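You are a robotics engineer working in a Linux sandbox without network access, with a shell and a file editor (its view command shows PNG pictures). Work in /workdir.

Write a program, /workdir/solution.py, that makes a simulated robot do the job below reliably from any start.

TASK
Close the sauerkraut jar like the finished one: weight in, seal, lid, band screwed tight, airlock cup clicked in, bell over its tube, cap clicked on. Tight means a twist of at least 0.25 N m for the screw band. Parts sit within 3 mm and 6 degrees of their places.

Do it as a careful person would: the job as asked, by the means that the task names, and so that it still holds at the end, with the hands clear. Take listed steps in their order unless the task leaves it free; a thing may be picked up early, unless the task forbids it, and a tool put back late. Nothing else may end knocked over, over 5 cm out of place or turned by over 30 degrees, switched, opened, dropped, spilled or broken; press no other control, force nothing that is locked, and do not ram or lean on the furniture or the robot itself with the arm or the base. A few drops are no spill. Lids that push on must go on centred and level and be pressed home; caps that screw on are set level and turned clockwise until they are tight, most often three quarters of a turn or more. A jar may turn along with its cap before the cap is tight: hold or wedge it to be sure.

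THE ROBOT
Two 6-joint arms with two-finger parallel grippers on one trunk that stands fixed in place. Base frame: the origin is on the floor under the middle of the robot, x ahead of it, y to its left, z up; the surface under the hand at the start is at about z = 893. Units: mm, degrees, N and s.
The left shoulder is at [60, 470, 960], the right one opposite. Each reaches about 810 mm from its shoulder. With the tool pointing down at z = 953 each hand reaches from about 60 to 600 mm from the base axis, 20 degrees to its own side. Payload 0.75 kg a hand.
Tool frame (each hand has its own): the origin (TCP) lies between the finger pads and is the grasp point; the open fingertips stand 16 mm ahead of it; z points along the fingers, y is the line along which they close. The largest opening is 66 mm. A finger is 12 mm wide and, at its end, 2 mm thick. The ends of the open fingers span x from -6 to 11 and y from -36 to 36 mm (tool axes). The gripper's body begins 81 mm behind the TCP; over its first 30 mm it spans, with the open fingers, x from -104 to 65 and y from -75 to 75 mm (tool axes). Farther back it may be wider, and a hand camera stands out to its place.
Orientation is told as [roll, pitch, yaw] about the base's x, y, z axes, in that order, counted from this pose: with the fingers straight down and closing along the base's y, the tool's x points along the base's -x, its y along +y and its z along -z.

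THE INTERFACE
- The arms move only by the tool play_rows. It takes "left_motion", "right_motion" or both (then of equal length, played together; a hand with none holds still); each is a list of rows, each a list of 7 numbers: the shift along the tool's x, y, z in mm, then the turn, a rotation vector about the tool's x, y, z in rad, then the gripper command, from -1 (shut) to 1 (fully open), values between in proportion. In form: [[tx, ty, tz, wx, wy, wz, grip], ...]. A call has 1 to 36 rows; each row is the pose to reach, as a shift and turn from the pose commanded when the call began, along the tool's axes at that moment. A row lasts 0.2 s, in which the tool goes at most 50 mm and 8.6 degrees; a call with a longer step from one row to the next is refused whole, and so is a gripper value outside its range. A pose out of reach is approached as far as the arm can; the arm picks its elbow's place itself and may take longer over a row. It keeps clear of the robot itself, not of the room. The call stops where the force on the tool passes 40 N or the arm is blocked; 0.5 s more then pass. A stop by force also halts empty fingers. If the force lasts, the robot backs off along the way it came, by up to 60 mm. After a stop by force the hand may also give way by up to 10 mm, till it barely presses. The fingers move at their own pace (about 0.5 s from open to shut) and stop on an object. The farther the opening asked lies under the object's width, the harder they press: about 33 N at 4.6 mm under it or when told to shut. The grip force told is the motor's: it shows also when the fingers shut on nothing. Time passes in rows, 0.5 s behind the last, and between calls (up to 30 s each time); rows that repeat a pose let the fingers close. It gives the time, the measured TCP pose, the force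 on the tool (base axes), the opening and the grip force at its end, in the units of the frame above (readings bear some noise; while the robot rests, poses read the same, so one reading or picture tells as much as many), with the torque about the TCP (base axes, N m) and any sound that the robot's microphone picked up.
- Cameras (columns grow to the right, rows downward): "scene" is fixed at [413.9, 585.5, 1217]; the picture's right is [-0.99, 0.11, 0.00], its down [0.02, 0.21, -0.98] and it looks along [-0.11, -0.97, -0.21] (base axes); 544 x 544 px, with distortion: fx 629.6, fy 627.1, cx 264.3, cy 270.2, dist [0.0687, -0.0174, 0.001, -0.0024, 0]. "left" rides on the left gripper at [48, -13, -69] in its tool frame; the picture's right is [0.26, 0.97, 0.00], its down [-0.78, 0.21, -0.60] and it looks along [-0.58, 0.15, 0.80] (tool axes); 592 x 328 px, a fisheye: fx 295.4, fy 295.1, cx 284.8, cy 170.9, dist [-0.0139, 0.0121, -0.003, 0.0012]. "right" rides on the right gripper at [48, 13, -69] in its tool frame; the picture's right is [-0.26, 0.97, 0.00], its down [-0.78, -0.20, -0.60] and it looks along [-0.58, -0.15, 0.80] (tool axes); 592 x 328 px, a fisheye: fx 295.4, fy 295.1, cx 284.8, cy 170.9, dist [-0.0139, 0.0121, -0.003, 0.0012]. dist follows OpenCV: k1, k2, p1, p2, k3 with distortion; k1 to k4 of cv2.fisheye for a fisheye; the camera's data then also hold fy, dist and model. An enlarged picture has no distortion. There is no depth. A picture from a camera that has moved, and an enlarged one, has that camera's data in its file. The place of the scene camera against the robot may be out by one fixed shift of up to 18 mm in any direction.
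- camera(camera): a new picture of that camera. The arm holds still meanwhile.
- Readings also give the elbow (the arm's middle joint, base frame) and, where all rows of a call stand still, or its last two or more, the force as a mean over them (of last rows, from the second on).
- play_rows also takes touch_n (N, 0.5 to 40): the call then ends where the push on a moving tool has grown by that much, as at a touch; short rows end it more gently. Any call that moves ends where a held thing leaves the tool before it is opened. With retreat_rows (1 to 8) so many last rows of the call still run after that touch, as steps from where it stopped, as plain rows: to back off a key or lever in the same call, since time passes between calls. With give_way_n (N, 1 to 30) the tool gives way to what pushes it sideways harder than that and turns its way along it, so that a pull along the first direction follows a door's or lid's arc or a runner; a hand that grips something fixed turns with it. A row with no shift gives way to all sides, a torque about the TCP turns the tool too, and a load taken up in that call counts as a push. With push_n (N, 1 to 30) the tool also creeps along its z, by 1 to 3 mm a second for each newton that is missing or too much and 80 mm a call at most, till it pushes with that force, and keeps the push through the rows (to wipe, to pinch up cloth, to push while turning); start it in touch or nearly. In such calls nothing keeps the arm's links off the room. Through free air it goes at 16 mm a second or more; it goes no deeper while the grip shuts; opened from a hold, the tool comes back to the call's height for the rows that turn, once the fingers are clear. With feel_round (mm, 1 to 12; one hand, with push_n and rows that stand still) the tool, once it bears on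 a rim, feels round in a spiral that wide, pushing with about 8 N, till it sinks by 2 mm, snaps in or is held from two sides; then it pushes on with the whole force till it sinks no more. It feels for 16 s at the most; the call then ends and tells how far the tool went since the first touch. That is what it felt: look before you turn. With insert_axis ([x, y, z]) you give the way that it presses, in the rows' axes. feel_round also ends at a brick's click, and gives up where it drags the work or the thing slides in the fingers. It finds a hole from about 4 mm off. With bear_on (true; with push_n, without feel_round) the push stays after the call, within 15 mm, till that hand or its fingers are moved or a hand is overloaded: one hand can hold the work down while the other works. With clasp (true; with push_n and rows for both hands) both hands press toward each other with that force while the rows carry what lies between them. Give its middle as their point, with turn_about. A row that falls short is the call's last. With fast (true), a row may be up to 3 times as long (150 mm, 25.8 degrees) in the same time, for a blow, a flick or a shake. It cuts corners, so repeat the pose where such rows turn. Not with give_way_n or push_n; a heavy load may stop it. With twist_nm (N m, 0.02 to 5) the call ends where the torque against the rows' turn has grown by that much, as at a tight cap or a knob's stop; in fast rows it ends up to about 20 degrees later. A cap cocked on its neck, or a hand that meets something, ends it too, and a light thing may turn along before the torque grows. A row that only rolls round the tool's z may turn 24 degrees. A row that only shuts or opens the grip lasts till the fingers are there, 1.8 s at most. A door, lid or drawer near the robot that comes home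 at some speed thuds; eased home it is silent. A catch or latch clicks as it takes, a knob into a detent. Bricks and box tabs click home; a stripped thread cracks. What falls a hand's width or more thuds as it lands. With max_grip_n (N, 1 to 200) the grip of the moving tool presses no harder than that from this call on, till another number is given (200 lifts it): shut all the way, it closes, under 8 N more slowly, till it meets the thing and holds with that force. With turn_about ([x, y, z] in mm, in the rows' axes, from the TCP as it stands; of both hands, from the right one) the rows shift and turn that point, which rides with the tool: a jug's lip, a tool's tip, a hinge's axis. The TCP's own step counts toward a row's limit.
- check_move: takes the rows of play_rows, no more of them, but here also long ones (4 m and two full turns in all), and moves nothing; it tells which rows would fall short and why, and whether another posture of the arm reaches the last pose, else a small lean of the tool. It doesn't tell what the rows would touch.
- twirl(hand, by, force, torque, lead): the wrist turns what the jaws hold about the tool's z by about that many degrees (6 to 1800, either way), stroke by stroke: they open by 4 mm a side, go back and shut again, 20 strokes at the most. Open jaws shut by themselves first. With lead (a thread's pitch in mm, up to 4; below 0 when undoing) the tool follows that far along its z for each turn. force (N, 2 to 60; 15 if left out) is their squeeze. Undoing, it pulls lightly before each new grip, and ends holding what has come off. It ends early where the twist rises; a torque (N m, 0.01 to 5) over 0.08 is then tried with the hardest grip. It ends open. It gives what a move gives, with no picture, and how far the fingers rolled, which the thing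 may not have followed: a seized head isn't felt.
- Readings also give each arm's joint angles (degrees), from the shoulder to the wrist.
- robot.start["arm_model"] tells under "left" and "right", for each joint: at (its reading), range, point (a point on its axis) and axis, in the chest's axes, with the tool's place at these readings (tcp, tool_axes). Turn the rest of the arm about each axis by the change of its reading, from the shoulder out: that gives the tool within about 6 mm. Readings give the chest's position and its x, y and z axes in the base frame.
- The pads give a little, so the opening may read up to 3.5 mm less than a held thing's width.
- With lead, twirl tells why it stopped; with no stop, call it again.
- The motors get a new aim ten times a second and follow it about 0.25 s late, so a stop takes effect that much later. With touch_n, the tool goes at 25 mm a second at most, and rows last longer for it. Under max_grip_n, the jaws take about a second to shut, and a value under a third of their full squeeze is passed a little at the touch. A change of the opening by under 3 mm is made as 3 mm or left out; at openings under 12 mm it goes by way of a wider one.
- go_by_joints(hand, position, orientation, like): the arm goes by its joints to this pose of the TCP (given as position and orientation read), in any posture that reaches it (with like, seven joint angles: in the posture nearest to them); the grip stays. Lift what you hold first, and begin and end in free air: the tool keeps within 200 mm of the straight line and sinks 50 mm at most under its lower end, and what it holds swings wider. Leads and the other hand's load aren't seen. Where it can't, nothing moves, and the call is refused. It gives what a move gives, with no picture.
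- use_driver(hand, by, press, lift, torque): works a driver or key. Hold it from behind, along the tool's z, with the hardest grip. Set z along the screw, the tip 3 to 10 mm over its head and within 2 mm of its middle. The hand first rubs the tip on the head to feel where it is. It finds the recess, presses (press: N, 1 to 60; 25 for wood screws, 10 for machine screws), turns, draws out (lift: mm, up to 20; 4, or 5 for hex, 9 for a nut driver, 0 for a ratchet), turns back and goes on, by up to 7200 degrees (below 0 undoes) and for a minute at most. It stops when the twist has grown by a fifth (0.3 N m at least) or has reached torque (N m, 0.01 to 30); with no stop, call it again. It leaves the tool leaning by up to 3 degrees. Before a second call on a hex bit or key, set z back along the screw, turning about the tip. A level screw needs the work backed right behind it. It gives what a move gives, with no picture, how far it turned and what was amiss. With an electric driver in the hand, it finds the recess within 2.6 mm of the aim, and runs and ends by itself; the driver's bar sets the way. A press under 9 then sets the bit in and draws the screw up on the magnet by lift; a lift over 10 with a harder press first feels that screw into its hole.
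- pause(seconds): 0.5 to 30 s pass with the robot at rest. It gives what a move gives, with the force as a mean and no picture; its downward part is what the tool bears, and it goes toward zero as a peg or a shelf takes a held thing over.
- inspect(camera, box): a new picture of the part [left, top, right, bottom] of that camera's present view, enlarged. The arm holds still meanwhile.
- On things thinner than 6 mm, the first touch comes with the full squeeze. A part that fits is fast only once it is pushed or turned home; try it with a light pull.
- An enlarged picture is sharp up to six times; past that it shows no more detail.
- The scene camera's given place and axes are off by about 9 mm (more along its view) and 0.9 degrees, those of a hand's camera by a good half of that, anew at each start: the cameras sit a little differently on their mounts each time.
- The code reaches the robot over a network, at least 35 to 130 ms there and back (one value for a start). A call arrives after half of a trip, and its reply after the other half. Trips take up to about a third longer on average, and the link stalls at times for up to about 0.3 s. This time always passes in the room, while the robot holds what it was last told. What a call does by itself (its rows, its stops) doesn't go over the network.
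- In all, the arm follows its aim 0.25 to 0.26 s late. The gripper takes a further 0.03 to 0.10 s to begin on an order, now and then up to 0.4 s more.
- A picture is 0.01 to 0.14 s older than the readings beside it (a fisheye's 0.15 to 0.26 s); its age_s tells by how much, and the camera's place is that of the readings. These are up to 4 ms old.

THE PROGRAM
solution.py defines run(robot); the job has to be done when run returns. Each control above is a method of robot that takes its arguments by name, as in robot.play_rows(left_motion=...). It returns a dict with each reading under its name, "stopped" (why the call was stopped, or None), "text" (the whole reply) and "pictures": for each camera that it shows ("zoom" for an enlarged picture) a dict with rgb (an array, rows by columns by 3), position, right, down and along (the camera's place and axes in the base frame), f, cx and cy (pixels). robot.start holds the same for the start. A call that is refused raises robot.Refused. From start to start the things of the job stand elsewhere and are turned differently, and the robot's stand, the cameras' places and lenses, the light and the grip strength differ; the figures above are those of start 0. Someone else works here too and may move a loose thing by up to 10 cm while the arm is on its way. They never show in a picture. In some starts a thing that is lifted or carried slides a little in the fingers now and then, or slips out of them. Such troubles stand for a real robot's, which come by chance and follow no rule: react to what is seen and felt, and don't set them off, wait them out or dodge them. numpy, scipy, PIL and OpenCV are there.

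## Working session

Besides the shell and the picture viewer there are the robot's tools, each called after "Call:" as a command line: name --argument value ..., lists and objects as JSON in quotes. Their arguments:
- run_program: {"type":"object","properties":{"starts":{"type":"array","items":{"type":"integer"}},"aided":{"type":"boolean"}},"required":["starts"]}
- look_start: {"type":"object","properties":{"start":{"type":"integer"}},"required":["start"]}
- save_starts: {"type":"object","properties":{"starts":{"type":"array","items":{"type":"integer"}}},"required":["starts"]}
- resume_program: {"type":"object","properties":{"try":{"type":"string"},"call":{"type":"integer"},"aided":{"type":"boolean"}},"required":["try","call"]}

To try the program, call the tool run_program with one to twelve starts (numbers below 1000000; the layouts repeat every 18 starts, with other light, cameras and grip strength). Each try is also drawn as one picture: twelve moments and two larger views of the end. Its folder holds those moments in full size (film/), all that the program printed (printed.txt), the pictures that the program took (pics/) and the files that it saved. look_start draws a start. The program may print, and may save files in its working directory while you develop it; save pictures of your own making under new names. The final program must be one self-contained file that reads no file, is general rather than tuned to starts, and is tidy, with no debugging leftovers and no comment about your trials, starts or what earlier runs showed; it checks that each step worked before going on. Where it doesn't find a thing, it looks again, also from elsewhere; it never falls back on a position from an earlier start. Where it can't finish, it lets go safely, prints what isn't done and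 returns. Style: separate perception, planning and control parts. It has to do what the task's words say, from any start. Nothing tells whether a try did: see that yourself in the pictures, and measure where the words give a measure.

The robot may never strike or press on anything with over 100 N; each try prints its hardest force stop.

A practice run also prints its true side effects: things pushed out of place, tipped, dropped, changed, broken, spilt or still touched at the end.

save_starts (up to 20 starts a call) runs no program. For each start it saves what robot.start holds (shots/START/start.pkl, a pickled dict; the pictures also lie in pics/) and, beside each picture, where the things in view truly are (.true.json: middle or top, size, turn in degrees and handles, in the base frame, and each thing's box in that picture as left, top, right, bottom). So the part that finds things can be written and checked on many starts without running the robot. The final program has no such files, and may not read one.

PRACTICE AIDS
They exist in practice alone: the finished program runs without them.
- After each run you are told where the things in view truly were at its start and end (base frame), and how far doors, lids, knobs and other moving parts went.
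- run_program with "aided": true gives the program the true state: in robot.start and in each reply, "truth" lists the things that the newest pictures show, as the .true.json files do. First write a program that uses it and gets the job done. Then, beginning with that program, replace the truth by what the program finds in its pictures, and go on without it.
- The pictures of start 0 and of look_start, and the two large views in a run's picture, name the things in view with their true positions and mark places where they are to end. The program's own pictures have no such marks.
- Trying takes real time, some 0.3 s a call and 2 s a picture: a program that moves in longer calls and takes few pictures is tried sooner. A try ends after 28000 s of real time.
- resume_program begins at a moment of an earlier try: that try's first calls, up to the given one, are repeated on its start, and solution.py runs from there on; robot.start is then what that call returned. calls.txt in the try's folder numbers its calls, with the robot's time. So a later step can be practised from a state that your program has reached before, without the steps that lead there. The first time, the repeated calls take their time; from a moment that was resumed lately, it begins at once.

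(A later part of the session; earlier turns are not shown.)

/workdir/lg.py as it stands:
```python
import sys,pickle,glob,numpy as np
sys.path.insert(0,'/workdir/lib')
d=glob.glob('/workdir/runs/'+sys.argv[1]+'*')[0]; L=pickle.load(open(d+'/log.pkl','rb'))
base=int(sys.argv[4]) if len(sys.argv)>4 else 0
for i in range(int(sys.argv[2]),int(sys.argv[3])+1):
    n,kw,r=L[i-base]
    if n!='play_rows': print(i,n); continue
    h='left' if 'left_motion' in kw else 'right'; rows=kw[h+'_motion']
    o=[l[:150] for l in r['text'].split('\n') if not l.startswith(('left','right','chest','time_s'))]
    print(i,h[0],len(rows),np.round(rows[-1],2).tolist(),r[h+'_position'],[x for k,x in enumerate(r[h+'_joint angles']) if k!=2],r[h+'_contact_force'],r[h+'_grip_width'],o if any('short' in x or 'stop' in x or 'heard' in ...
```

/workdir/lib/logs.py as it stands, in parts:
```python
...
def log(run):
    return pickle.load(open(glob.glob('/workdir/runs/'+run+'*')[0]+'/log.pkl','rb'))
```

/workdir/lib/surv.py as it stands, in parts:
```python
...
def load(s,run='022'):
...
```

```bash
cd /workdir; cat mont.py; cd runs/031_start10/ov; python3 /workdir/mont.py /workdir/v/a.jpg 3 450 240_jar.jpg 244_jar.jpg 245_held_band.jpg 254_held_band.jpg 258_band.jpg 260_jar.jpg; cd /workdir; python3 lg.py 031_start10 245 258 | cut -c1-230
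```

```text
import sys,cv2,numpy as np
def mont(ims,out,cols=4,w=None):
    ims=[cv2.imread(f) if isinstance(f,str) else f for f in ims]
    if w: ims=[cv2.resize(i,(w,int(i.shape[0]*w/i.shape[1])),interpolation=cv2.INTER_AREA if w<i.shape[1] else cv2.INTER_CUBIC) for i in ims]
    H=max(i.shape[0] for i in ims); W=max(i.shape[1] for i in ims)
    n=len(ims); rows=(n+cols-1)//cols
    M=np.zeros((rows*H,min(cols,n)*W,3),np.uint8)
    for k,i in enumerate(ims):
        M[k//cols*H:k//cols*H+i.shape[0],k%cols*W:k%cols*W+i.shape[1]]=i
    cv2.imwrite(out,M)
if __name__=='__main__':
    import os
    fs=sys.argv[4:]
    ims=[]
    for f in fs:
        i=cv2.imread(f); cv2.putText(i,os.path.basename(f)[:-4],(4,16),0,0.55,(255,0,255),2); ims.append(i)
    mont(ims,sys.argv[1],int(sys.argv[2]),int(sys.argv[3]) or None)
245 inspect
246 r 4 [1.2, 0.25, 2.53, -0.01, 0.0, 0.0, -1.0] [373.0, 35.4, 1064.7] [58.1, 27.9, 54.8, 0.5, 65.9, 1.7] [4.2, 7.6, 1.0] 61.3 
247 r 4 [-1.48, -0.08, -1.79, 0.0, -0.01, 0.0, -1.0] [372.9, 35.7, 1066.4] [58.1, 27.6, 55.0, 0.6, 65.6, 1.7] [9.6, 16.0, 5.6] 61.3 
248 r 4 [-0.16, 0.24, -0.02, -0.0, -0.0, -0.0, -1.0] [372.9, 35.6, 1066.5] [58.1, 27.6, 55.1, 0.6, 65.6, 1.7] [7.0, 11.3, 3.2] 61.3 
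249 r 4 [-0.36, -0.04, -0.13, -0.0, -0.0, -0.0, -1.0] [372.8, 35.5, 1066.8] [58.1, 27.6, 55.1, 0.7, 65.6, 1.7] [6.5, 10.6, 3.1] 61.3 
250 r 4 [-0.0, 0.04, -0.33, 0.0, -0.0, -0.0, -1.0] [372.6, 35.8, 1066.9] [58.1, 27.3, 55.6, 0.8, 65.0, 1.7] [9.4, 15.4, 4.7] 61.3 
251 r 13 [16.78, -0.76, 26.4, 0.01, 0.01, 0.0, -1.0] [373.5, 35.2, 1043.3] [58.0, 27.0, 60.7, 0.6, 60.5, 1.7] [2.0, 3.6, 0.5] 61.3 
252 r 4 [-0.12, -0.65, -1.19, -0.0, -0.01, 0.0, -1.0] [373.2, 35.6, 1039.5] [58.0, 27.0, 61.4, 0.7, 59.7, 1.7] [6.2, 10.2, 1.2] 61.3 
253 r 4 [0.25, -0.27, 0.57, 0.0, -0.0, 0.0, -1.0] [373.0, 35.3, 1038.6] [58.0, 26.9, 61.6, 0.7, 59.7, 1.7] [2.9, 5.4, -2.0] 61.3 
254 inspect
255 r 2 [0.0, 0.0, 0.0, 0.0, 0.0, 0.0, 1.0] [373.4, 35.7, 1038.6] [58.0, 26.9, 61.7, 0.7, 59.4, 1.7] [8.1, 13.2, 3.5] 66.1 
256 r 9 [6.28, -0.29, -48.06, 0.0, 0.0, -0.0, 1.0] [356.7, 8.4, 1077.3] [58.0, 19.5, 66.2, 0.8, 61.8, 1.6] [5.8, 11.2, 4.3] 66.1 
257 r 2 [0.0, 0.0, 0.0, 0.0, 0.0, 0.0, 1.0] [356.6, 8.3, 1077.2] [58.0, 19.5, 66.2, 0.8, 61.8, 1.6] [5.6, 11.1, 3.6] 66.1 
258 inspect
```

View /workdir/v/a.jpg

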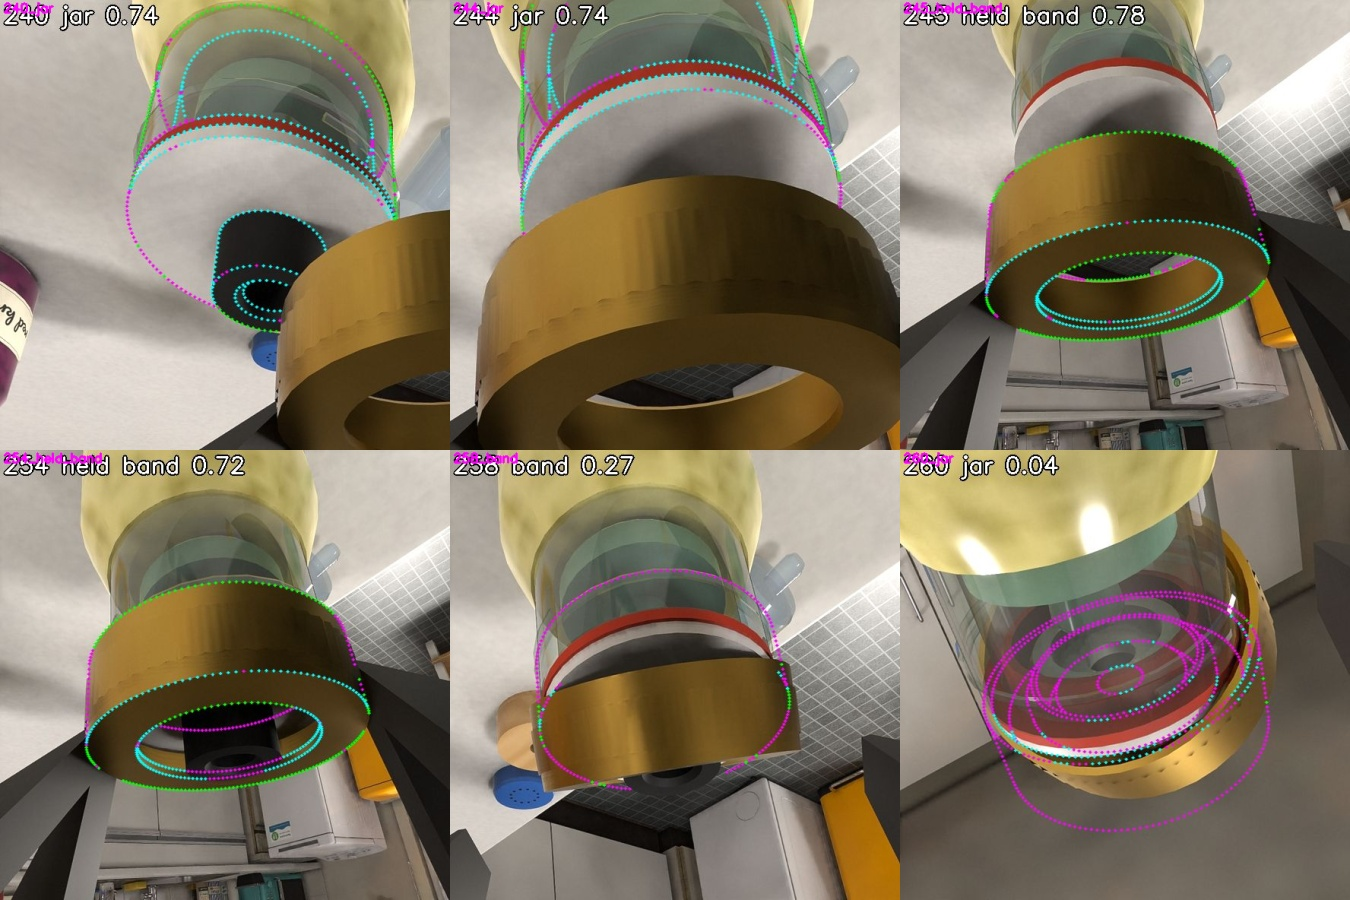

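```bash
cd /workdir; cat lib/logs.py lib/truth.py | head -60; cat > /tmp/a.py <<'E'
import sys; sys.path.insert(0,'/workdir/lib')
from logs import *
import numpy as np
L=log('031_start10')
for i in (244,245,254,258):
    for t in L[i][2].get('truth',[]):
        if 'band' in t['name'] or t['name']=='sauerkraut jar': print(i,{k:t[k] for k in ('name','centre','foot_top_z','tilt')})
for i in (255,256):
    print(np.round(L[i][1]['right_motion'],3)); print(L[i][2]['text'])
E
python3 /tmp/a.py; ls runs/031_start10 runs/031_start10/film | head -40
```

```text
from exp import *
def pic(L,i):
    p=dict(list(L[i][2]['pictures'].values())[0]); p['rgb']=cv2.imdecode(p['jpg'],1); return p
def log(run):
    return pickle.load(open(glob.glob('/workdir/runs/'+run+'*')[0]+'/log.pkl','rb'))
from prog import *
import json,glob,pickle
NAMES={"pickle weight":'weight',"jar seal":'seal',"airlock lid":'lid',"screw band":'band',"airlock cup":'cup',"airlock bell":'bell',"dust cap":'cap',"sauerkraut jar":'jar',"airlock stand":'stand',"finished kraut jar":'finished jar'}
def true_body(t):
    n=NAMES[t['name']]; ax=UP
    if t['tilt']>45: ax=level(t['yaw']+(-90 if t.get('flip') else 90))
    return Body(SHAPES[n],np.array(t['centre'])-ax*t['size'][2]/2,ax)
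def layout(s):
    T={}
    for f in glob.glob(f'/workdir/shots/{s%18}/pics/*.true.json'):
        for t in json.load(open(f))['things']: T[t['name']]=t
    T['airlock cup']['flip']=s%18 in(0,2,4,5,7,10,11,17)
    st=T['airlock stand']; R=spin(UP,st['yaw']-180); c=np.array(st['centre'])*(1,1,0)
    def add(n,d,size,top): T[n]=dict(name=n,centre=list(c+R@np.array([*d,930.])),size=size,yaw=st['yaw'],foot_top_z=[893,893+top],tilt=0)
    for n in list(T):
        if 'waffle' in n: del T[n]
    if 'batter jug' not in T: add('batter jug',(102,-269),[112,145,1],100)
    return T
def true_filled(T):
    st=T['airlock stand']; R=spin(UP,st['yaw']-180); c=np.array([*st['centre'][:2],893.]); g=Space.CELLS
    P=np.stack(np.broadcast_arrays(g[...,:1],g[...,1:],893+Space.HEIGHTS),-1)
    r=np.linalg.norm(g-(c+R@(102,-269,0))[:2],axis=2)
    return (Space.HEIGHTS<np.where(r<62,150-r*.7,0)[...,None])|Blocks(Pose(c+R@(-62,-340,0),R@spin(UP,90)),WAFFLE_IRON).contains(P)
def true_job(s):
    class Rb: start=pickle.load(open(f'/workdir/shots/{s%18}/start.pkl','rb'))
    J=Job(Rb); T=layout(s); J.bodies.update({NAMES[n]:true_body(t) for n,t in T.items() if n in NAMES}); J.space.set_map(true_filled(T)); return J
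244 {'name': 'sauerkraut jar', 'centre': [379.0, 34.0, 955.0], 'foot_top_z': [893.0, 1018.0], 'tilt': 0}
244 {'name': 'screw band', 'centre': [380.0, 32.0, 1053.0], 'foot_top_z': [1043.0, 1063.0], 'tilt': 0}
245 {'name': 'sauerkraut jar', 'centre': [379.0, 34.0, 955.0], 'foot_top_z': [893.0, 1018.0], 'tilt': 0}
245 {'name': 'screw band', 'centre': [380.0, 32.0, 1053.0], 'foot_top_z': [1043.0, 1063.0], 'tilt': 0}
254 {'name': 'sauerkraut jar', 'centre': [379.0, 34.0, 955.0], 'foot_top_z': [893.0, 1018.0], 'tilt': 0}
254 {'name': 'screw band', 'centre': [379.0, 33.0, 1024.0], 'foot_top_z': [1014.0, 1034.0], 'tilt': 1}
258 {'name': 'sauerkraut jar', 'centre': [378.0, 29.0, 955.0], 'foot_top_z': [893.0, 1018.0], 'tilt': 0}
258 {'name': 'screw band', 'centre': [382.0, 35.0, 1023.0], 'foot_top_z': [995.0, 1051.0], 'tilt': 29}
[[0. 0. 0. 0. 0. 0. 1.]
 [0. 0. 0. 0. 0. 0. 1.]]
time_s: 354.1
left_position: [227.8, 406.9, 1159.3]
left_orientation: [-0.3, -0.9, -18.7]
left_contact_force: [0.6, -0.4, 0.0]
left_mean force: [0.22, 0.24, 0.11]
left_wrist_torque: [0.0, -0.01, -0.01]
left_grip_width: 66.1
left_finger_force: 0.1
left_joint angles: [20.3, -30.8, 0.0, 99.2, 0.2, 110.8, 1.6]
left_elbow: [-36.0, 505.9, 1247.9]
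right_position: [373.4, 35.7, 1038.6]
right_orientation: [1.9, -32.0, 55.6]
right_contact_force: [8.1, 13.2, 3.5]
right_mean force: [7.02, 11.23, 2.53]
right_wrist_torque: [-0.16, 0.19, 0.06]
right_grip_width: 66.1
right_finger_force: 0.0
right_joint angles: [58.0, 26.9, 0.0, 61.7, 0.7, 59.4, 1.7]
right_elbow: [160.0, -309.8, 1200.7]
right joints allow a turn about the tool's z of: [170.0, -170.0]
chest position: [-0.0, 0.0, 959.8]
chest axes: [[1.0, 0.0, 0.0], [0.0, 1.0, 0.0], [0.0, 0.0, 1.0]]
[[  0.575  -0.04  -11.402  -0.     -0.003  -0.001   1.   ]
 [  1.779  -0.048 -19.129  -0.     -0.002  -0.001   1.   ]
 [  2.98   -0.056 -26.856  -0.     -0.001  -0.001   1.   ]
 [  4.179  -0.063 -34.582  -0.     -0.001  -0.001   1.   ]
 [  5.35   -0.724 -42.313   0.     -0.      0.      1.   ]
 [  6.545  -0.724 -50.038   0.      0.      0.      1.   ]
 [  6.545  -0.724 -50.038   0.      0.      0.      1.   ]
 [  6.545  -0.724 -50.038   0.      0.      0.      1.   ]
 [  6.284  -0.285 -48.06    0.      0.001  -0.      1.   ]]
time_s: 356.5
left_position: [227.8, 406.9, 1159.3]
left_orientation: [-0.3, -0.9, -18.7]
left_contact_force: [1.0, 0.3, 0.2]
left_wrist_torque: [-0.01, 0.02, -0.01]
left_grip_width: 66.1
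left_finger_force: 0.1
left_joint angles: [20.3, -30.8, 0.0, 99.2, 0.2, 110.8, 1.6]
left_elbow: [-36.0, 505.9, 1247.9]
right_position: [356.7, 8.4, 1077.3]
right_orientation: [2.0, -32.6, 55.5]
right_contact_force: [5.8, 11.2, 4.3]
right_wrist_torque: [-0.06, -0.04, -0.03]
right_grip_width: 66.1
right_finger_force: 0.1
right_joint angles: [58.0, 19.5, 0.0, 66.2, 0.8, 61.8, 1.6]
right_elbow: [143.0, -337.8, 1223.0]
right joints allow a turn about the tool's z of: [170.0, -170.0]
chest position: [-0.0, 0.0, 959.8]
chest axes: [[1.0, 0.0, 0.0], [0.0, 1.0, 0.0], [0.0, 0.0, 1.0]]
runs/031_start10:
calls.txt
ck_1.pkl
ck_2.pkl
ck_3.pkl
ck_4.pkl
ck_5.pkl
ck_6.pkl
ck_7.pkl
film
film.png
log.pkl
out.txt
ov
pics
printed.txt
solution.py

runs/031_start10/film:
00_0s.png
01_27s.png
02_69s.png
03_112s.png
04_144s.png
05_185s.png
06_260s.png
07_325s.png
08_419s.png
09_531s.png
10_730s.png
11_840s.png
```

```bash
cd /workdir; cat > solution.py <<'E'
import numpy as np
def run(robot):
    def T(tag):
        r=robot.camera(camera='right')
        print(tag,r['right_position'],r['right_orientation'],r['right_grip_width'],[(t['name'][:6],t['centre'],t['foot_top_z'],t['tilt'],t['size']) for t in r['truth'] if t['name'] in('screw band','sauerkraut jar')])
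        robot.inspect(camera='right',box=[120,0,448,328])
    T('held')
    robot.play_rows(right_motion=[[0,0,0,0,0,0,1]]*2,max_grip_n=200); T('open')
    for k in range(7):
        robot.play_rows(right_motion=[[0.4,0,-4.5,0,0,0,1]]*2); T(k)
E
```

```text
(no output)
```

Call:
resume_program --try "031_start10" --call 254 --aided true

```text
start 10: the program crashed; ended at 353 s after 1 calls; force stops 0; side effects: pk band is still touched; picture: runs/032_start10/film.png
truly, at the start (base frame, mm): sauerkraut jar middle [380.0, 34.0, 955.0], turned -81.0 degrees; pickle weight middle [312.0, 118.0, 906.0], turned -121.0 degrees; jar seal middle [496.0, -176.0, 898.0], turned 155.0 degrees; airlock lid middle [617.0, 68.0, 904.0], turned -172.0 degrees; airlock bell middle [333.0, -102.0, 908.0], turned -73.0 degrees; screw band middle [497.0, -29.0, 902.0], turned 111.0 degrees; airlock cup middle [400.0, 126.0, 910.0], turned 97.0 degrees; dust cap middle [594.0, 140.0, 899.0], turned 171.0 degrees; waffle iron lid middle [470.0, -348.0, 982.0], turned to -0.0 degrees (shut 0.0, open 100.0); airlock stand middle [532.0, 110.0, 903.0], turned -180.0 degrees; waffle iron dial middle [528.0, -262.0, 929.0], turned to 0.0 degrees (shut 0.0, open 90.0); waffle iron middle [470.0, -365.0, 929.0], turned -180.0 degrees; finished kraut jar middle [620.0, -30.0, 992.0], turned -135.0 degrees; batter jug middle [634.0, -159.0, 943.0], turned 110.0 degrees
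truly, at the end (base frame, mm): sauerkraut jar middle [379.0, 34.0, 955.0], turned -82.0 degrees; pickle weight middle [380.0, 35.0, 996.0], turned -120.0 degrees; airlock lid middle [379.0, 33.0, 1026.0], turned 166.0 degrees; airlock bell middle [333.0, -102.0, 908.0], turned -73.0 degrees; screw band middle [379.0, 33.0, 1024.0], turned 124.0 degrees; airlock cup middle [400.0, 126.0, 910.0], turned 97.0 degrees; dust cap middle [594.0, 140.0, 899.0], turned 171.0 degrees; airlock stand middle [532.0, 110.0, 903.0], turned -180.0 degrees; finished kraut jar middle [620.0, -30.0, 992.0], turned -135.0 degrees; top baking drawer middle [540.0, -44.0, 743.0], slid to 0.0 (shut 0.0, open 392.0); batter jug middle [634.0, -159.0, 943.0], turned 110.0 degrees; waffle iron dial middle [528.0, -262.0, 929.0], turned to 0.0 degrees (shut 0.0, open 90.0); waffle iron lid middle [470.0, -348.0, 982.0], turned to -0.0 degrees (shut 0.0, open 100.0); waffle iron middle [470.0, -365.0, 929.0], turned -180.0 degrees
truly, parts that move: waffle iron lid turns from 0 (shut) to 100 (open) degrees: -0 at the start, -0 to -0 on the way, -0 at the end; waffle iron dial turns from 0 (shut) to 90 (open) degrees: 0 at the start, 0 to 0 on the way, 0 at the end; top baking drawer slides from 0 (shut) to 392 (open) mm: 0 at the start, 0 to 0 on the way, 0 at the end; vacuum pump knob slides from 0 (shut) to 26 (open) mm: -0 at the start, -0 to -0 on the way, -0 at the end; vacuum canister lid turns from 0 (shut) to 102 (open) degrees: -0 at the start, -0 to -0 on the way, -0 at the end; vacuum release button slides from 0 (shut) to 3 (open) mm: -0 at the start, -0 to -0 on the way, -0 at the end; coffee mill crank turns from 0 (shut) to 360 (open) degrees: -0 at the start, -0 to -0 on the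 way, -0 at the end
Traceback (most recent call last):
  File "solution.py", line 7, in run
    T('held')
    ~^^^^^^^^
  File "solution.py", line 5, in T
    print(tag,r['right_position'],r['right_orientation'],r['right_grip_width'],[(t['name'][:6],t['centre'],t['foot_top_z'],t['tilt'],t['size']) for t in r['truth'] if t['name'] in('screw band','sauerkraut jar')])
              ~^^^^^^^^^^^^^^^^^^
KeyError: 'right_position'
```

```bash
cd /workdir; sed -i "s/r\['right_position'\],r\['right_orientation'\],r\['right_grip_width'\],/np.round(r['pictures']['right']['position'],1),/" solution.py
```

```text
(no output)
```

Call:
resume_program --try "031_start10" --call 254 --aided true

```text
start 10: the program ran to its end; ended at 362 s after 26 calls; force stops 0; side effects: none; picture: runs/033_start10/film.png
truly, at the start (base frame, mm): sauerkraut jar middle [380.0, 34.0, 955.0], turned -81.0 degrees; pickle weight middle [312.0, 118.0, 906.0], turned -121.0 degrees; jar seal middle [496.0, -176.0, 898.0], turned 155.0 degrees; airlock lid middle [617.0, 68.0, 904.0], turned -172.0 degrees; airlock bell middle [333.0, -102.0, 908.0], turned -73.0 degrees; screw band middle [497.0, -29.0, 902.0], turned 111.0 degrees; airlock cup middle [400.0, 126.0, 910.0], turned 97.0 degrees; dust cap middle [594.0, 140.0, 899.0], turned 171.0 degrees; waffle iron lid middle [470.0, -348.0, 982.0], turned to -0.0 degrees (shut 0.0, open 100.0); airlock stand middle [532.0, 110.0, 903.0], turned -180.0 degrees; waffle iron dial middle [528.0, -262.0, 929.0], turned to 0.0 degrees (shut 0.0, open 90.0); waffle iron middle [470.0, -365.0, 929.0], turned -180.0 degrees; finished kraut jar middle [620.0, -30.0, 992.0], turned -135.0 degrees; batter jug middle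 [634.0, -159.0, 943.0], turned 110.0 degrees
truly, at the end (base frame, mm): sauerkraut jar middle [379.0, 34.0, 955.0], turned -81.0 degrees; pickle weight middle [380.0, 35.0, 996.0], turned -120.0 degrees; airlock lid middle [379.0, 33.0, 1027.0], turned 166.0 degrees; airlock bell middle [333.0, -102.0, 908.0], turned -73.0 degrees; screw band middle [379.0, 34.0, 1022.0], turned 121.0 degrees; airlock cup middle [400.0, 126.0, 910.0], turned 97.0 degrees; dust cap middle [594.0, 140.0, 899.0], turned 171.0 degrees; airlock stand middle [532.0, 110.0, 903.0], turned -180.0 degrees; finished kraut jar middle [620.0, -30.0, 992.0], turned -135.0 degrees; waffle iron dial middle [528.0, -262.0, 929.0], turned to 0.0 degrees (shut 0.0, open 90.0); batter jug middle [634.0, -159.0, 943.0], turned 110.0 degrees; top baking drawer middle [540.0, -44.0, 743.0], slid to 0.0 (shut 0.0, open 392.0); waffle iron lid middle [470.0, -348.0, 982.0], turned to -0.0 degrees (shut 0.0, open 100.0); waffle iron middle [470.0, -365.0, 929.0], turned -180.0 degrees
truly, parts that move: waffle iron lid turns from 0 (shut) to 100 (open) degrees: -0 at the start, -0 to -0 on the way, -0 at the end; waffle iron dial turns from 0 (shut) to 90 (open) degrees: 0 at the start, 0 to 0 on the way, 0 at the end; top baking drawer slides from 0 (shut) to 392 (open) mm: 0 at the start, 0 to 0 on the way, 0 at the end
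held [ 320.6  -22.1 1072.7] [('sauerk', [379.0, 34.0, 955.0], [893.0, 1018.0], 0, [70.0, 70.0, 125.0]), ('screw ', [379.0, 33.0, 1024.0], [1014.0, 1034.0], 1, [62.0, 62.0, 19.0])]
open [ 320.7  -22.  1072.5] [('sauerk', [379.0, 34.0, 955.0], [893.0, 1018.0], 0, [70.0, 70.0, 125.0]), ('screw ', [379.0, 34.0, 1022.0], [1012.0, 1031.0], 0, [62.0, 62.0, 19.0])]
0 [ 319.6  -23.7 1074.1] [('sauerk', [379.0, 34.0, 955.0], [893.0, 1018.0], 0, [70.0, 70.0, 125.0]), ('screw ', [379.0, 34.0, 1022.0], [1012.0, 1031.0], 0, [62.0, 62.0, 19.0])]
1 [ 318.2  -25.2 1077.9] [('sauerk', [379.0, 34.0, 955.0], [893.0, 1018.0], 0, [70.0, 70.0, 125.0]), ('screw ', [379.0, 34.0, 1022.0], [1012.0, 1031.0], 0, [62.0, 62.0, 19.0])]
2 [ 317.2  -27.5 1081.6] [('sauerk', [379.0, 34.0, 955.0], [893.0, 1018.0], 0, [70.0, 70.0, 125.0]), ('screw ', [379.0, 34.0, 1022.0], [1012.0, 1031.0], 0, [62.0, 62.0, 19.0])]
3 [ 315.4  -30.1 1084.6] [('sauerk', [379.0, 34.0, 955.0], [893.0, 1018.0], 0, [70.0, 70.0, 125.0]), ('screw ', [379.0, 34.0, 1022.0], [1012.0, 1031.0], 0, [62.0, 62.0, 19.0])]
4 [ 314.8  -32.4 1087.8] [('sauerk', [379.0, 34.0, 955.0], [893.0, 1018.0], 0, [70.0, 70.0, 125.0]), ('screw ', [379.0, 34.0, 1022.0], [1012.0, 1031.0], 0, [62.0, 62.0, 19.0])]
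5 [ 312.9  -35.1 1092.2] [('sauerk', [379.0, 34.0, 955.0], [893.0, 1018.0], 0, [70.0, 70.0, 125.0]), ('screw ', [379.0, 34.0, 1022.0], [1012.0, 1031.0], 0, [62.0, 62.0, 19.0])]
6 [ 311.6  -37.  1095.9] [('sauerk', [379.0, 34.0, 955.0], [893.0, 1018.0], 0, [70.0, 70.0, 125.0]), ('screw ', [379.0, 34.0, 1022.0], [1012.0, 1031.0], 0, [62.0, 62.0, 19.0])]
```

```bash
cd /workdir; cat > solution.py <<'E'
import numpy as np,pickle
def run(robot):
    L=pickle.load(open('/workdir/runs/031_start10/log.pkl','rb'))
    def T(tag):
        r=robot.camera(camera='right')
        print(tag,np.round(r['pictures']['right']['position'],1),[(t['name'][:6],t['centre'],t['foot_top_z'],t['tilt']) for t in r['truth'] if t['name'] in('screw band','sauerkraut jar')])
        robot.inspect(camera='right',box=[120,0,448,328])
    print(L[255][1].keys(),L[256][1].keys())
    robot.play_rows(**L[255][1])
    robot.play_rows(right_motion=L[256][1]['right_motion'][:2]); T('two rows')
    robot.play_rows(right_motion=[[1,0,-8,0,0,0,1],[2,0,-16,0,0,0,1]]); T('more')
E
```

```text
(no output)
```

Call:
resume_program --try "031_start10" --call 254 --aided true

```text
start 10: the program ran to its end; ended at 356 s after 7 calls; force stops 0; side effects: none; picture: runs/034_start10/film.png
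truly, at the start (base frame, mm): sauerkraut jar middle [380.0, 34.0, 955.0], turned -81.0 degrees; pickle weight middle [312.0, 118.0, 906.0], turned -121.0 degrees; jar seal middle [496.0, -176.0, 898.0], turned 155.0 degrees; airlock lid middle [617.0, 68.0, 904.0], turned -172.0 degrees; airlock bell middle [333.0, -102.0, 908.0], turned -73.0 degrees; screw band middle [497.0, -29.0, 902.0], turned 111.0 degrees; airlock cup middle [400.0, 126.0, 910.0], turned 97.0 degrees; dust cap middle [594.0, 140.0, 899.0], turned 171.0 degrees; waffle iron lid middle [470.0, -348.0, 982.0], turned to -0.0 degrees (shut 0.0, open 100.0); airlock stand middle [532.0, 110.0, 903.0], turned -180.0 degrees; waffle iron dial middle [528.0, -262.0, 929.0], turned to 0.0 degrees (shut 0.0, open 90.0); waffle iron middle [470.0, -365.0, 929.0], turned -180.0 degrees; finished kraut jar middle [620.0, -30.0, 992.0], turned -135.0 degrees; batter jug middle [634.0, -159.0, 943.0], turned 110.0 degrees
truly, at the end (base frame, mm): sauerkraut jar middle [378.0, 29.0, 955.0], turned -84.0 degrees; pickle weight middle [377.0, 28.0, 996.0], turned -121.0 degrees; jar seal middle [378.0, 30.0, 1016.0], turned -120.0 degrees; airlock lid middle [378.0, 30.0, 1026.0], turned -176.0 degrees; airlock bell middle [333.0, -102.0, 908.0], turned -73.0 degrees; screw band middle [382.0, 35.0, 1023.0], turned 158.0 degrees; airlock cup middle [400.0, 126.0, 910.0], turned 97.0 degrees; dust cap middle [594.0, 140.0, 899.0], turned 171.0 degrees; airlock stand middle [532.0, 110.0, 903.0], turned -180.0 degrees; finished kraut jar middle [620.0, -30.0, 992.0], turned -135.0 degrees; waffle iron dial middle [528.0, -262.0, 929.0], turned to 0.0 degrees (shut 0.0, open 90.0); batter jug middle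 [634.0, -159.0, 943.0], turned 110.0 degrees; top baking drawer middle [540.0, -44.0, 743.0], slid to 0.0 (shut 0.0, open 392.0); waffle iron lid middle [470.0, -348.0, 982.0], turned to -0.0 degrees (shut 0.0, open 100.0); waffle iron middle [470.0, -365.0, 929.0], turned -180.0 degrees
truly, parts that move: waffle iron lid turns from 0 (shut) to 100 (open) degrees: -0 at the start, -0 to -0 on the way, -0 at the end; waffle iron dial turns from 0 (shut) to 90 (open) degrees: 0 at the start, 0 to 0 on the way, 0 at the end; top baking drawer slides from 0 (shut) to 392 (open) mm: 0 at the start, 0 to 0 on the way, 0 at the end
dict_keys(['right_motion', 'max_grip_n']) dict_keys(['right_motion'])
two rows [ 314.5  -31.  1086.5] [('sauerk', [378.0, 29.0, 955.0], [893.0, 1018.0], 0), ('screw ', [382.0, 35.0, 1023.0], [995.0, 1051.0], 29)]
more [ 309.7  -39.7 1099. ] [('sauerk', [378.0, 29.0, 955.0], [893.0, 1018.0], 0), ('screw ', [382.0, 35.0, 1023.0], [995.0, 1051.0], 29)]
```

```bash
cd /workdir; cat > solution.py <<'E'
import numpy as np,pickle
def run(robot):
    L=pickle.load(open('/workdir/runs/031_start10/log.pkl','rb'))
    def T(tag):
        r=robot.camera(camera='right')
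        print(tag,np.round(r['pictures']['right']['position'],1),[(t['name'][:6],t['centre'],t['foot_top_z'],t['tilt'],t['yaw']) for t in r['truth'] if t['name'] in('screw band','sauerkraut jar')])
        robot.inspect(camera='right',box=[120,0,448,328])
    print(robot.play_rows(**L[255][1])['text'][-900:]); T('opened')
    robot.play_rows(right_motion=L[256][1]['right_motion'][:2]); T('two rows')
E
```

```text
(no output)
```

Call:
resume_program --try "031_start10" --call 254 --aided true

```text
start 10: the program ran to its end; ended at 355 s after 6 calls; force stops 0; side effects: none; picture: runs/035_start10/film.png
truly, at the start (base frame, mm): sauerkraut jar middle [380.0, 34.0, 955.0], turned -81.0 degrees; pickle weight middle [312.0, 118.0, 906.0], turned -121.0 degrees; jar seal middle [496.0, -176.0, 898.0], turned 155.0 degrees; airlock lid middle [617.0, 68.0, 904.0], turned -172.0 degrees; airlock bell middle [333.0, -102.0, 908.0], turned -73.0 degrees; screw band middle [497.0, -29.0, 902.0], turned 111.0 degrees; airlock cup middle [400.0, 126.0, 910.0], turned 97.0 degrees; dust cap middle [594.0, 140.0, 899.0], turned 171.0 degrees; waffle iron lid middle [470.0, -348.0, 982.0], turned to -0.0 degrees (shut 0.0, open 100.0); airlock stand middle [532.0, 110.0, 903.0], turned -180.0 degrees; waffle iron dial middle [528.0, -262.0, 929.0], turned to 0.0 degrees (shut 0.0, open 90.0); waffle iron middle [470.0, -365.0, 929.0], turned -180.0 degrees; finished kraut jar middle [620.0, -30.0, 992.0], turned -135.0 degrees; batter jug middle [634.0, -159.0, 943.0], turned 110.0 degrees
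truly, at the end (base frame, mm): sauerkraut jar middle [378.0, 29.0, 955.0], turned -84.0 degrees; pickle weight middle [377.0, 28.0, 996.0], turned -121.0 degrees; jar seal middle [378.0, 30.0, 1016.0], turned -120.0 degrees; airlock lid middle [378.0, 30.0, 1026.0], turned -176.0 degrees; airlock bell middle [333.0, -102.0, 908.0], turned -73.0 degrees; screw band middle [382.0, 35.0, 1023.0], turned 158.0 degrees; airlock cup middle [400.0, 126.0, 910.0], turned 97.0 degrees; dust cap middle [594.0, 140.0, 899.0], turned 171.0 degrees; airlock stand middle [532.0, 110.0, 903.0], turned -180.0 degrees; finished kraut jar middle [620.0, -30.0, 992.0], turned -135.0 degrees; waffle iron dial middle [528.0, -262.0, 929.0], turned to 0.0 degrees (shut 0.0, open 90.0); batter jug middle [634.0, -159.0, 943.0], turned 110.0 degrees; top baking drawer middle [540.0, -44.0, 743.0], slid to 0.0 (shut 0.0, open 392.0); waffle iron lid middle [470.0, -348.0, 982.0], turned to -0.0 degrees (shut 0.0, open 100.0); waffle iron middle [470.0, -365.0, 929.0], turned -180.0 degrees
truly, parts that move: waffle iron lid turns from 0 (shut) to 100 (open) degrees: -0 at the start, -0 to -0 on the way, -0 at the end; waffle iron dial turns from 0 (shut) to 90 (open) degrees: 0 at the start, 0 to 0 on the way, 0 at the end; top baking drawer slides from 0 (shut) to 392 (open) mm: 0 at the start, 0 to 0 on the way, 0 at the end
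time_s: 354.1
left_position: [227.8, 406.7, 1159.1]
left_orientation: [-0.3, -0.9, -18.7]
left_contact_force: [0.3, -0.1, -0.6]
left_mean force: [-0.01, 0.15, -0.04]
left_wrist_torque: [0.01, 0.02, -0.04]
left_grip_width: 66.1
left_finger_force: 0.1
left_joint angles: [20.3, -30.8, 0.0, 99.2, 0.2, 110.8, 1.6]
left_elbow: [-35.7, 506.2, 1248.1]
right_position: [373.3, 35.6, 1038.6]
right_orientation: [1.9, -32.0, 55.6]
right_contact_force: [8.3, 13.5, 2.7]
right_mean force: [6.96, 11.26, 2.63]
right_wrist_torque: [-0.15, 0.22, 0.03]
right_grip_width: 66.1
right_finger_force: 0.1
right_joint angles: [58.0, 26.9, 0.0, 61.7, 0.7, 59.4, 1.7]
right_elbow: [160.2, -310.1, 1201.0]
right joints allow a turn about the tool's z of: [170.0, -170.0]
chest position: [-0.0, 0.0, 959.8]
chest axes: [[1.0, 0.0, 0.0], [0.0, 1.0, 0.0], [0.0, 0.0, 1.0]]
opened [ 320.8  -22.  1072.5] [('sauerk', [378.0, 29.0, 955.0], [893.0, 1018.0], 0, -84.0), ('screw ', [382.0, 35.0, 1023.0], [995.0, 1051.0], 29, 158.0)]
two rows [ 314.6  -31.  1086. ] [('sauerk', [378.0, 29.0, 955.0], [893.0, 1018.0], 0, -84.0), ('screw ', [382.0, 35.0, 1023.0], [995.0, 1051.0], 29, 158.0)]
```

```bash
cd /workdir; cat > solution.py <<'E'
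import numpy as np,pickle
def run(robot):
    def T(tag):
        r=robot.camera(camera='right'); d={t['name']:t for t in r['truth']}
        b=d['screw band']; print(tag,b['centre'],b['foot_top_z'],b['tilt'],b['yaw'],d['sauerkraut jar']['centre'][:2]); return b['tilt']
    def rows(dz,g,n=2,**k): return robot.play_rows(right_motion=[[dz*.53,0,dz*.85,0,0,0,g]]*n,**k)
    rows(0,-1,max_grip_n=200)
    if T('held')>5: return
    for k in range(10):
        rows(0,1,max_grip_n=200)
        if T('open')>5: return
        rows(4,1); rows(0,-1,max_grip_n=25); rows(-7-k%3,-1); rows(3+k%3,-1); T('  up')
E
```

```text
(no output)
```

Call:
resume_program --try "031_start10" --call 254 --aided true

```text
start 10: the program ran to its end; ended at 355 s after 4 calls; force stops 0; side effects: none; picture: runs/036_start10/film.png
truly, at the start (base frame, mm): sauerkraut jar middle [380.0, 34.0, 955.0], turned -81.0 degrees; pickle weight middle [312.0, 118.0, 906.0], turned -121.0 degrees; jar seal middle [496.0, -176.0, 898.0], turned 155.0 degrees; airlock lid middle [617.0, 68.0, 904.0], turned -172.0 degrees; airlock bell middle [333.0, -102.0, 908.0], turned -73.0 degrees; screw band middle [497.0, -29.0, 902.0], turned 111.0 degrees; airlock cup middle [400.0, 126.0, 910.0], turned 97.0 degrees; dust cap middle [594.0, 140.0, 899.0], turned 171.0 degrees; waffle iron lid middle [470.0, -348.0, 982.0], turned to -0.0 degrees (shut 0.0, open 100.0); airlock stand middle [532.0, 110.0, 903.0], turned -180.0 degrees; waffle iron dial middle [528.0, -262.0, 929.0], turned to 0.0 degrees (shut 0.0, open 90.0); waffle iron middle [470.0, -365.0, 929.0], turned -180.0 degrees; finished kraut jar middle [620.0, -30.0, 992.0], turned -135.0 degrees; batter jug middle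 [634.0, -159.0, 943.0], turned 110.0 degrees
truly, at the end (base frame, mm): sauerkraut jar middle [379.0, 33.0, 955.0], turned -81.0 degrees; pickle weight middle [380.0, 35.0, 996.0], turned -120.0 degrees; jar seal middle [379.0, 34.0, 1016.0], turned -119.0 degrees; airlock lid middle [380.0, 34.0, 1026.0], turned 167.0 degrees; airlock bell middle [333.0, -102.0, 908.0], turned -73.0 degrees; screw band middle [380.0, 37.0, 1023.0], turned 142.0 degrees; airlock cup middle [400.0, 126.0, 910.0], turned 97.0 degrees; dust cap middle [594.0, 140.0, 899.0], turned 171.0 degrees; airlock stand middle [532.0, 110.0, 903.0], turned -180.0 degrees; finished kraut jar middle [620.0, -30.0, 992.0], turned -135.0 degrees; top baking drawer middle [540.0, -44.0, 743.0], slid to 0.0 (shut 0.0, open 392.0); batter jug middle [634.0, -159.0, 943.0], turned 110.0 degrees; waffle iron dial middle [528.0, -262.0, 929.0], turned to 0.0 degrees (shut 0.0, open 90.0); waffle iron lid middle [470.0, -348.0, 982.0], turned to -0.0 degrees (shut 0.0, open 100.0); waffle iron middle [470.0, -365.0, 929.0], turned -180.0 degrees
truly, parts that move: waffle iron lid turns from 0 (shut) to 100 (open) degrees: -0 at the start, -0 to -0 on the way, -0 at the end; waffle iron dial turns from 0 (shut) to 90 (open) degrees: 0 at the start, 0 to 0 on the way, 0 at the end; top baking drawer slides from 0 (shut) to 392 (open) mm: 0 at the start, 0 to 0 on the way, 0 at the end
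held [379.0, 33.0, 1024.0] [1014.0, 1034.0] 1 124.0 [379.0, 34.0]
open [380.0, 37.0, 1023.0] [1001.0, 1045.0] 18 142.0 [379.0, 33.0]
```

```bash
cd /workdir; cat > solution.py <<'E'
import numpy as np,pickle
def run(robot):
    def T(tag):
        r=robot.camera(camera='right'); d={t['name']:t for t in r['truth']}
        b=d['screw band']; print(tag,b['centre'],b['foot_top_z'],b['tilt'],b['yaw'],d['sauerkraut jar']['centre'][:2]); return b['tilt']
    def rows(dz,g,n=2,**k): return robot.play_rows(right_motion=[[dz*.53,0,dz*.85,0,0,0,g]]*n,**k)
    rows(6,-1)
    if T('held')>5: return
    for k in range(6):
        rows(0,1)
        if T('open')>5: return
        rows(0,-1,max_grip_n=25); rows(-14,-1); T('  up'); rows(7,-1); rows(7-0.5*k,-1); T('  down')
E
```

```text
(no output)
```

Call:
resume_program --try "031_start10" --call 254 --aided true

```text
start 10: the program ran to its end; ended at 387 s after 50 calls; force stops 0; side effects: pk band is still touched; picture: runs/037_start10/film.png
truly, at the start (base frame, mm): sauerkraut jar middle [380.0, 34.0, 955.0], turned -81.0 degrees; pickle weight middle [312.0, 118.0, 906.0], turned -121.0 degrees; jar seal middle [496.0, -176.0, 898.0], turned 155.0 degrees; airlock lid middle [617.0, 68.0, 904.0], turned -172.0 degrees; airlock bell middle [333.0, -102.0, 908.0], turned -73.0 degrees; screw band middle [497.0, -29.0, 902.0], turned 111.0 degrees; airlock cup middle [400.0, 126.0, 910.0], turned 97.0 degrees; dust cap middle [594.0, 140.0, 899.0], turned 171.0 degrees; waffle iron lid middle [470.0, -348.0, 982.0], turned to -0.0 degrees (shut 0.0, open 100.0); airlock stand middle [532.0, 110.0, 903.0], turned -180.0 degrees; waffle iron dial middle [528.0, -262.0, 929.0], turned to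 0.0 degrees (shut 0.0, open 90.0); waffle iron middle [470.0, -365.0, 929.0], turned -180.0 degrees; finished kraut jar middle [620.0, -30.0, 992.0], turned -135.0 degrees; batter jug middle [634.0, -159.0, 943.0], turned 110.0 degrees
truly, at the end (base frame, mm): sauerkraut jar middle [375.0, 25.0, 955.0], turned -80.0 degrees; pickle weight middle [374.0, 27.0, 996.0], turned -118.0 degrees; jar seal middle [375.0, 24.0, 1018.0], turned -116.0 degrees; airlock lid middle [375.0, 23.0, 1028.0], turned 161.0 degrees; airlock bell middle [333.0, -102.0, 908.0], turned -73.0 degrees; screw band middle [376.0, 26.0, 1029.0], turned 123.0 degrees; airlock cup middle [400.0, 126.0, 910.0], turned 97.0 degrees; dust cap middle [594.0, 140.0, 899.0], turned 171.0 degrees; airlock stand middle [532.0, 110.0, 903.0], turned -180.0 degrees; finished kraut jar middle [620.0, -30.0, 992.0], turned -135.0 degrees; batter jug middle [634.0, -159.0, 943.0], turned 110.0 degrees; waffle iron dial middle [528.0, -262.0, 929.0], turned to 0.0 degrees (shut 0.0, open 90.0); top baking drawer middle [540.0, -44.0, 743.0], slid to 0.0 (shut 0.0, open 392.0); waffle iron lid middle [470.0, -348.0, 982.0], turned to -0.0 degrees (shut 0.0, open 100.0); waffle iron middle [470.0, -365.0, 929.0], turned -180.0 degrees
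truly, parts that move: waffle iron lid turns from 0 (shut) to 100 (open) degrees: -0 at the start, -0 to -0 on the way, -0 at the end; waffle iron dial turns from 0 (shut) to 90 (open) degrees: 0 at the start, 0 to 0 on the way, 0 at the end; top baking drawer slides from 0 (shut) to 392 (open) mm: 0 at the start, 0 to 0 on the way, 0 at the end
held [379.0, 33.0, 1022.0] [1012.0, 1032.0] 0 124.0 [379.0, 33.0]
open [379.0, 33.0, 1022.0] [1012.0, 1031.0] 0 124.0 [379.0, 33.0]
  up [377.0, 31.0, 1034.0] [1024.0, 1044.0] 1 124.0 [375.0, 27.0]
  down [379.0, 33.0, 1027.0] [1012.0, 1042.0] 8 124.0 [376.0, 28.0]
open [375.0, 28.0, 1022.0] [1012.0, 1031.0] 0 123.0 [375.0, 28.0]
  up [375.0, 25.0, 1030.0] [1021.0, 1040.0] 0 122.0 [374.0, 22.0]
  down [376.0, 25.0, 1023.0] [1005.0, 1041.0] 11 122.0 [374.0, 22.0]
open [374.0, 22.0, 1022.0] [1012.0, 1031.0] 0 122.0 [374.0, 22.0]
  up [372.0, 20.0, 1034.0] [1023.0, 1044.0] 1 122.0 [372.0, 20.0]
  down [373.0, 22.0, 1025.0] [1014.0, 1037.0] 2 123.0 [372.0, 20.0]
open [373.0, 20.0, 1022.0] [1012.0, 1031.0] 0 121.0 [373.0, 20.0]
  up [371.0, 18.0, 1028.0] [1017.0, 1040.0] 3 122.0 [372.0, 19.0]
  down [372.0, 20.0, 1023.0] [1011.0, 1035.0] 3 122.0 [372.0, 19.0]
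open [372.0, 19.0, 1022.0] [1012.0, 1031.0] 0 122.0 [372.0, 19.0]
  up [371.0, 18.0, 1031.0] [1017.0, 1046.0] 7 123.0 [376.0, 24.0]
  down [372.0, 20.0, 1024.0] [1007.0, 1040.0] 10 123.0 [376.0, 24.0]
open [377.0, 26.0, 1022.0] [1012.0, 1031.0] 0 123.0 [377.0, 26.0]
  up [376.0, 25.0, 1036.0] [1026.0, 1046.0] 1 123.0 [375.0, 25.0]
  down [376.0, 26.0, 1029.0] [1014.0, 1043.0] 7 123.0 [375.0, 25.0]
```

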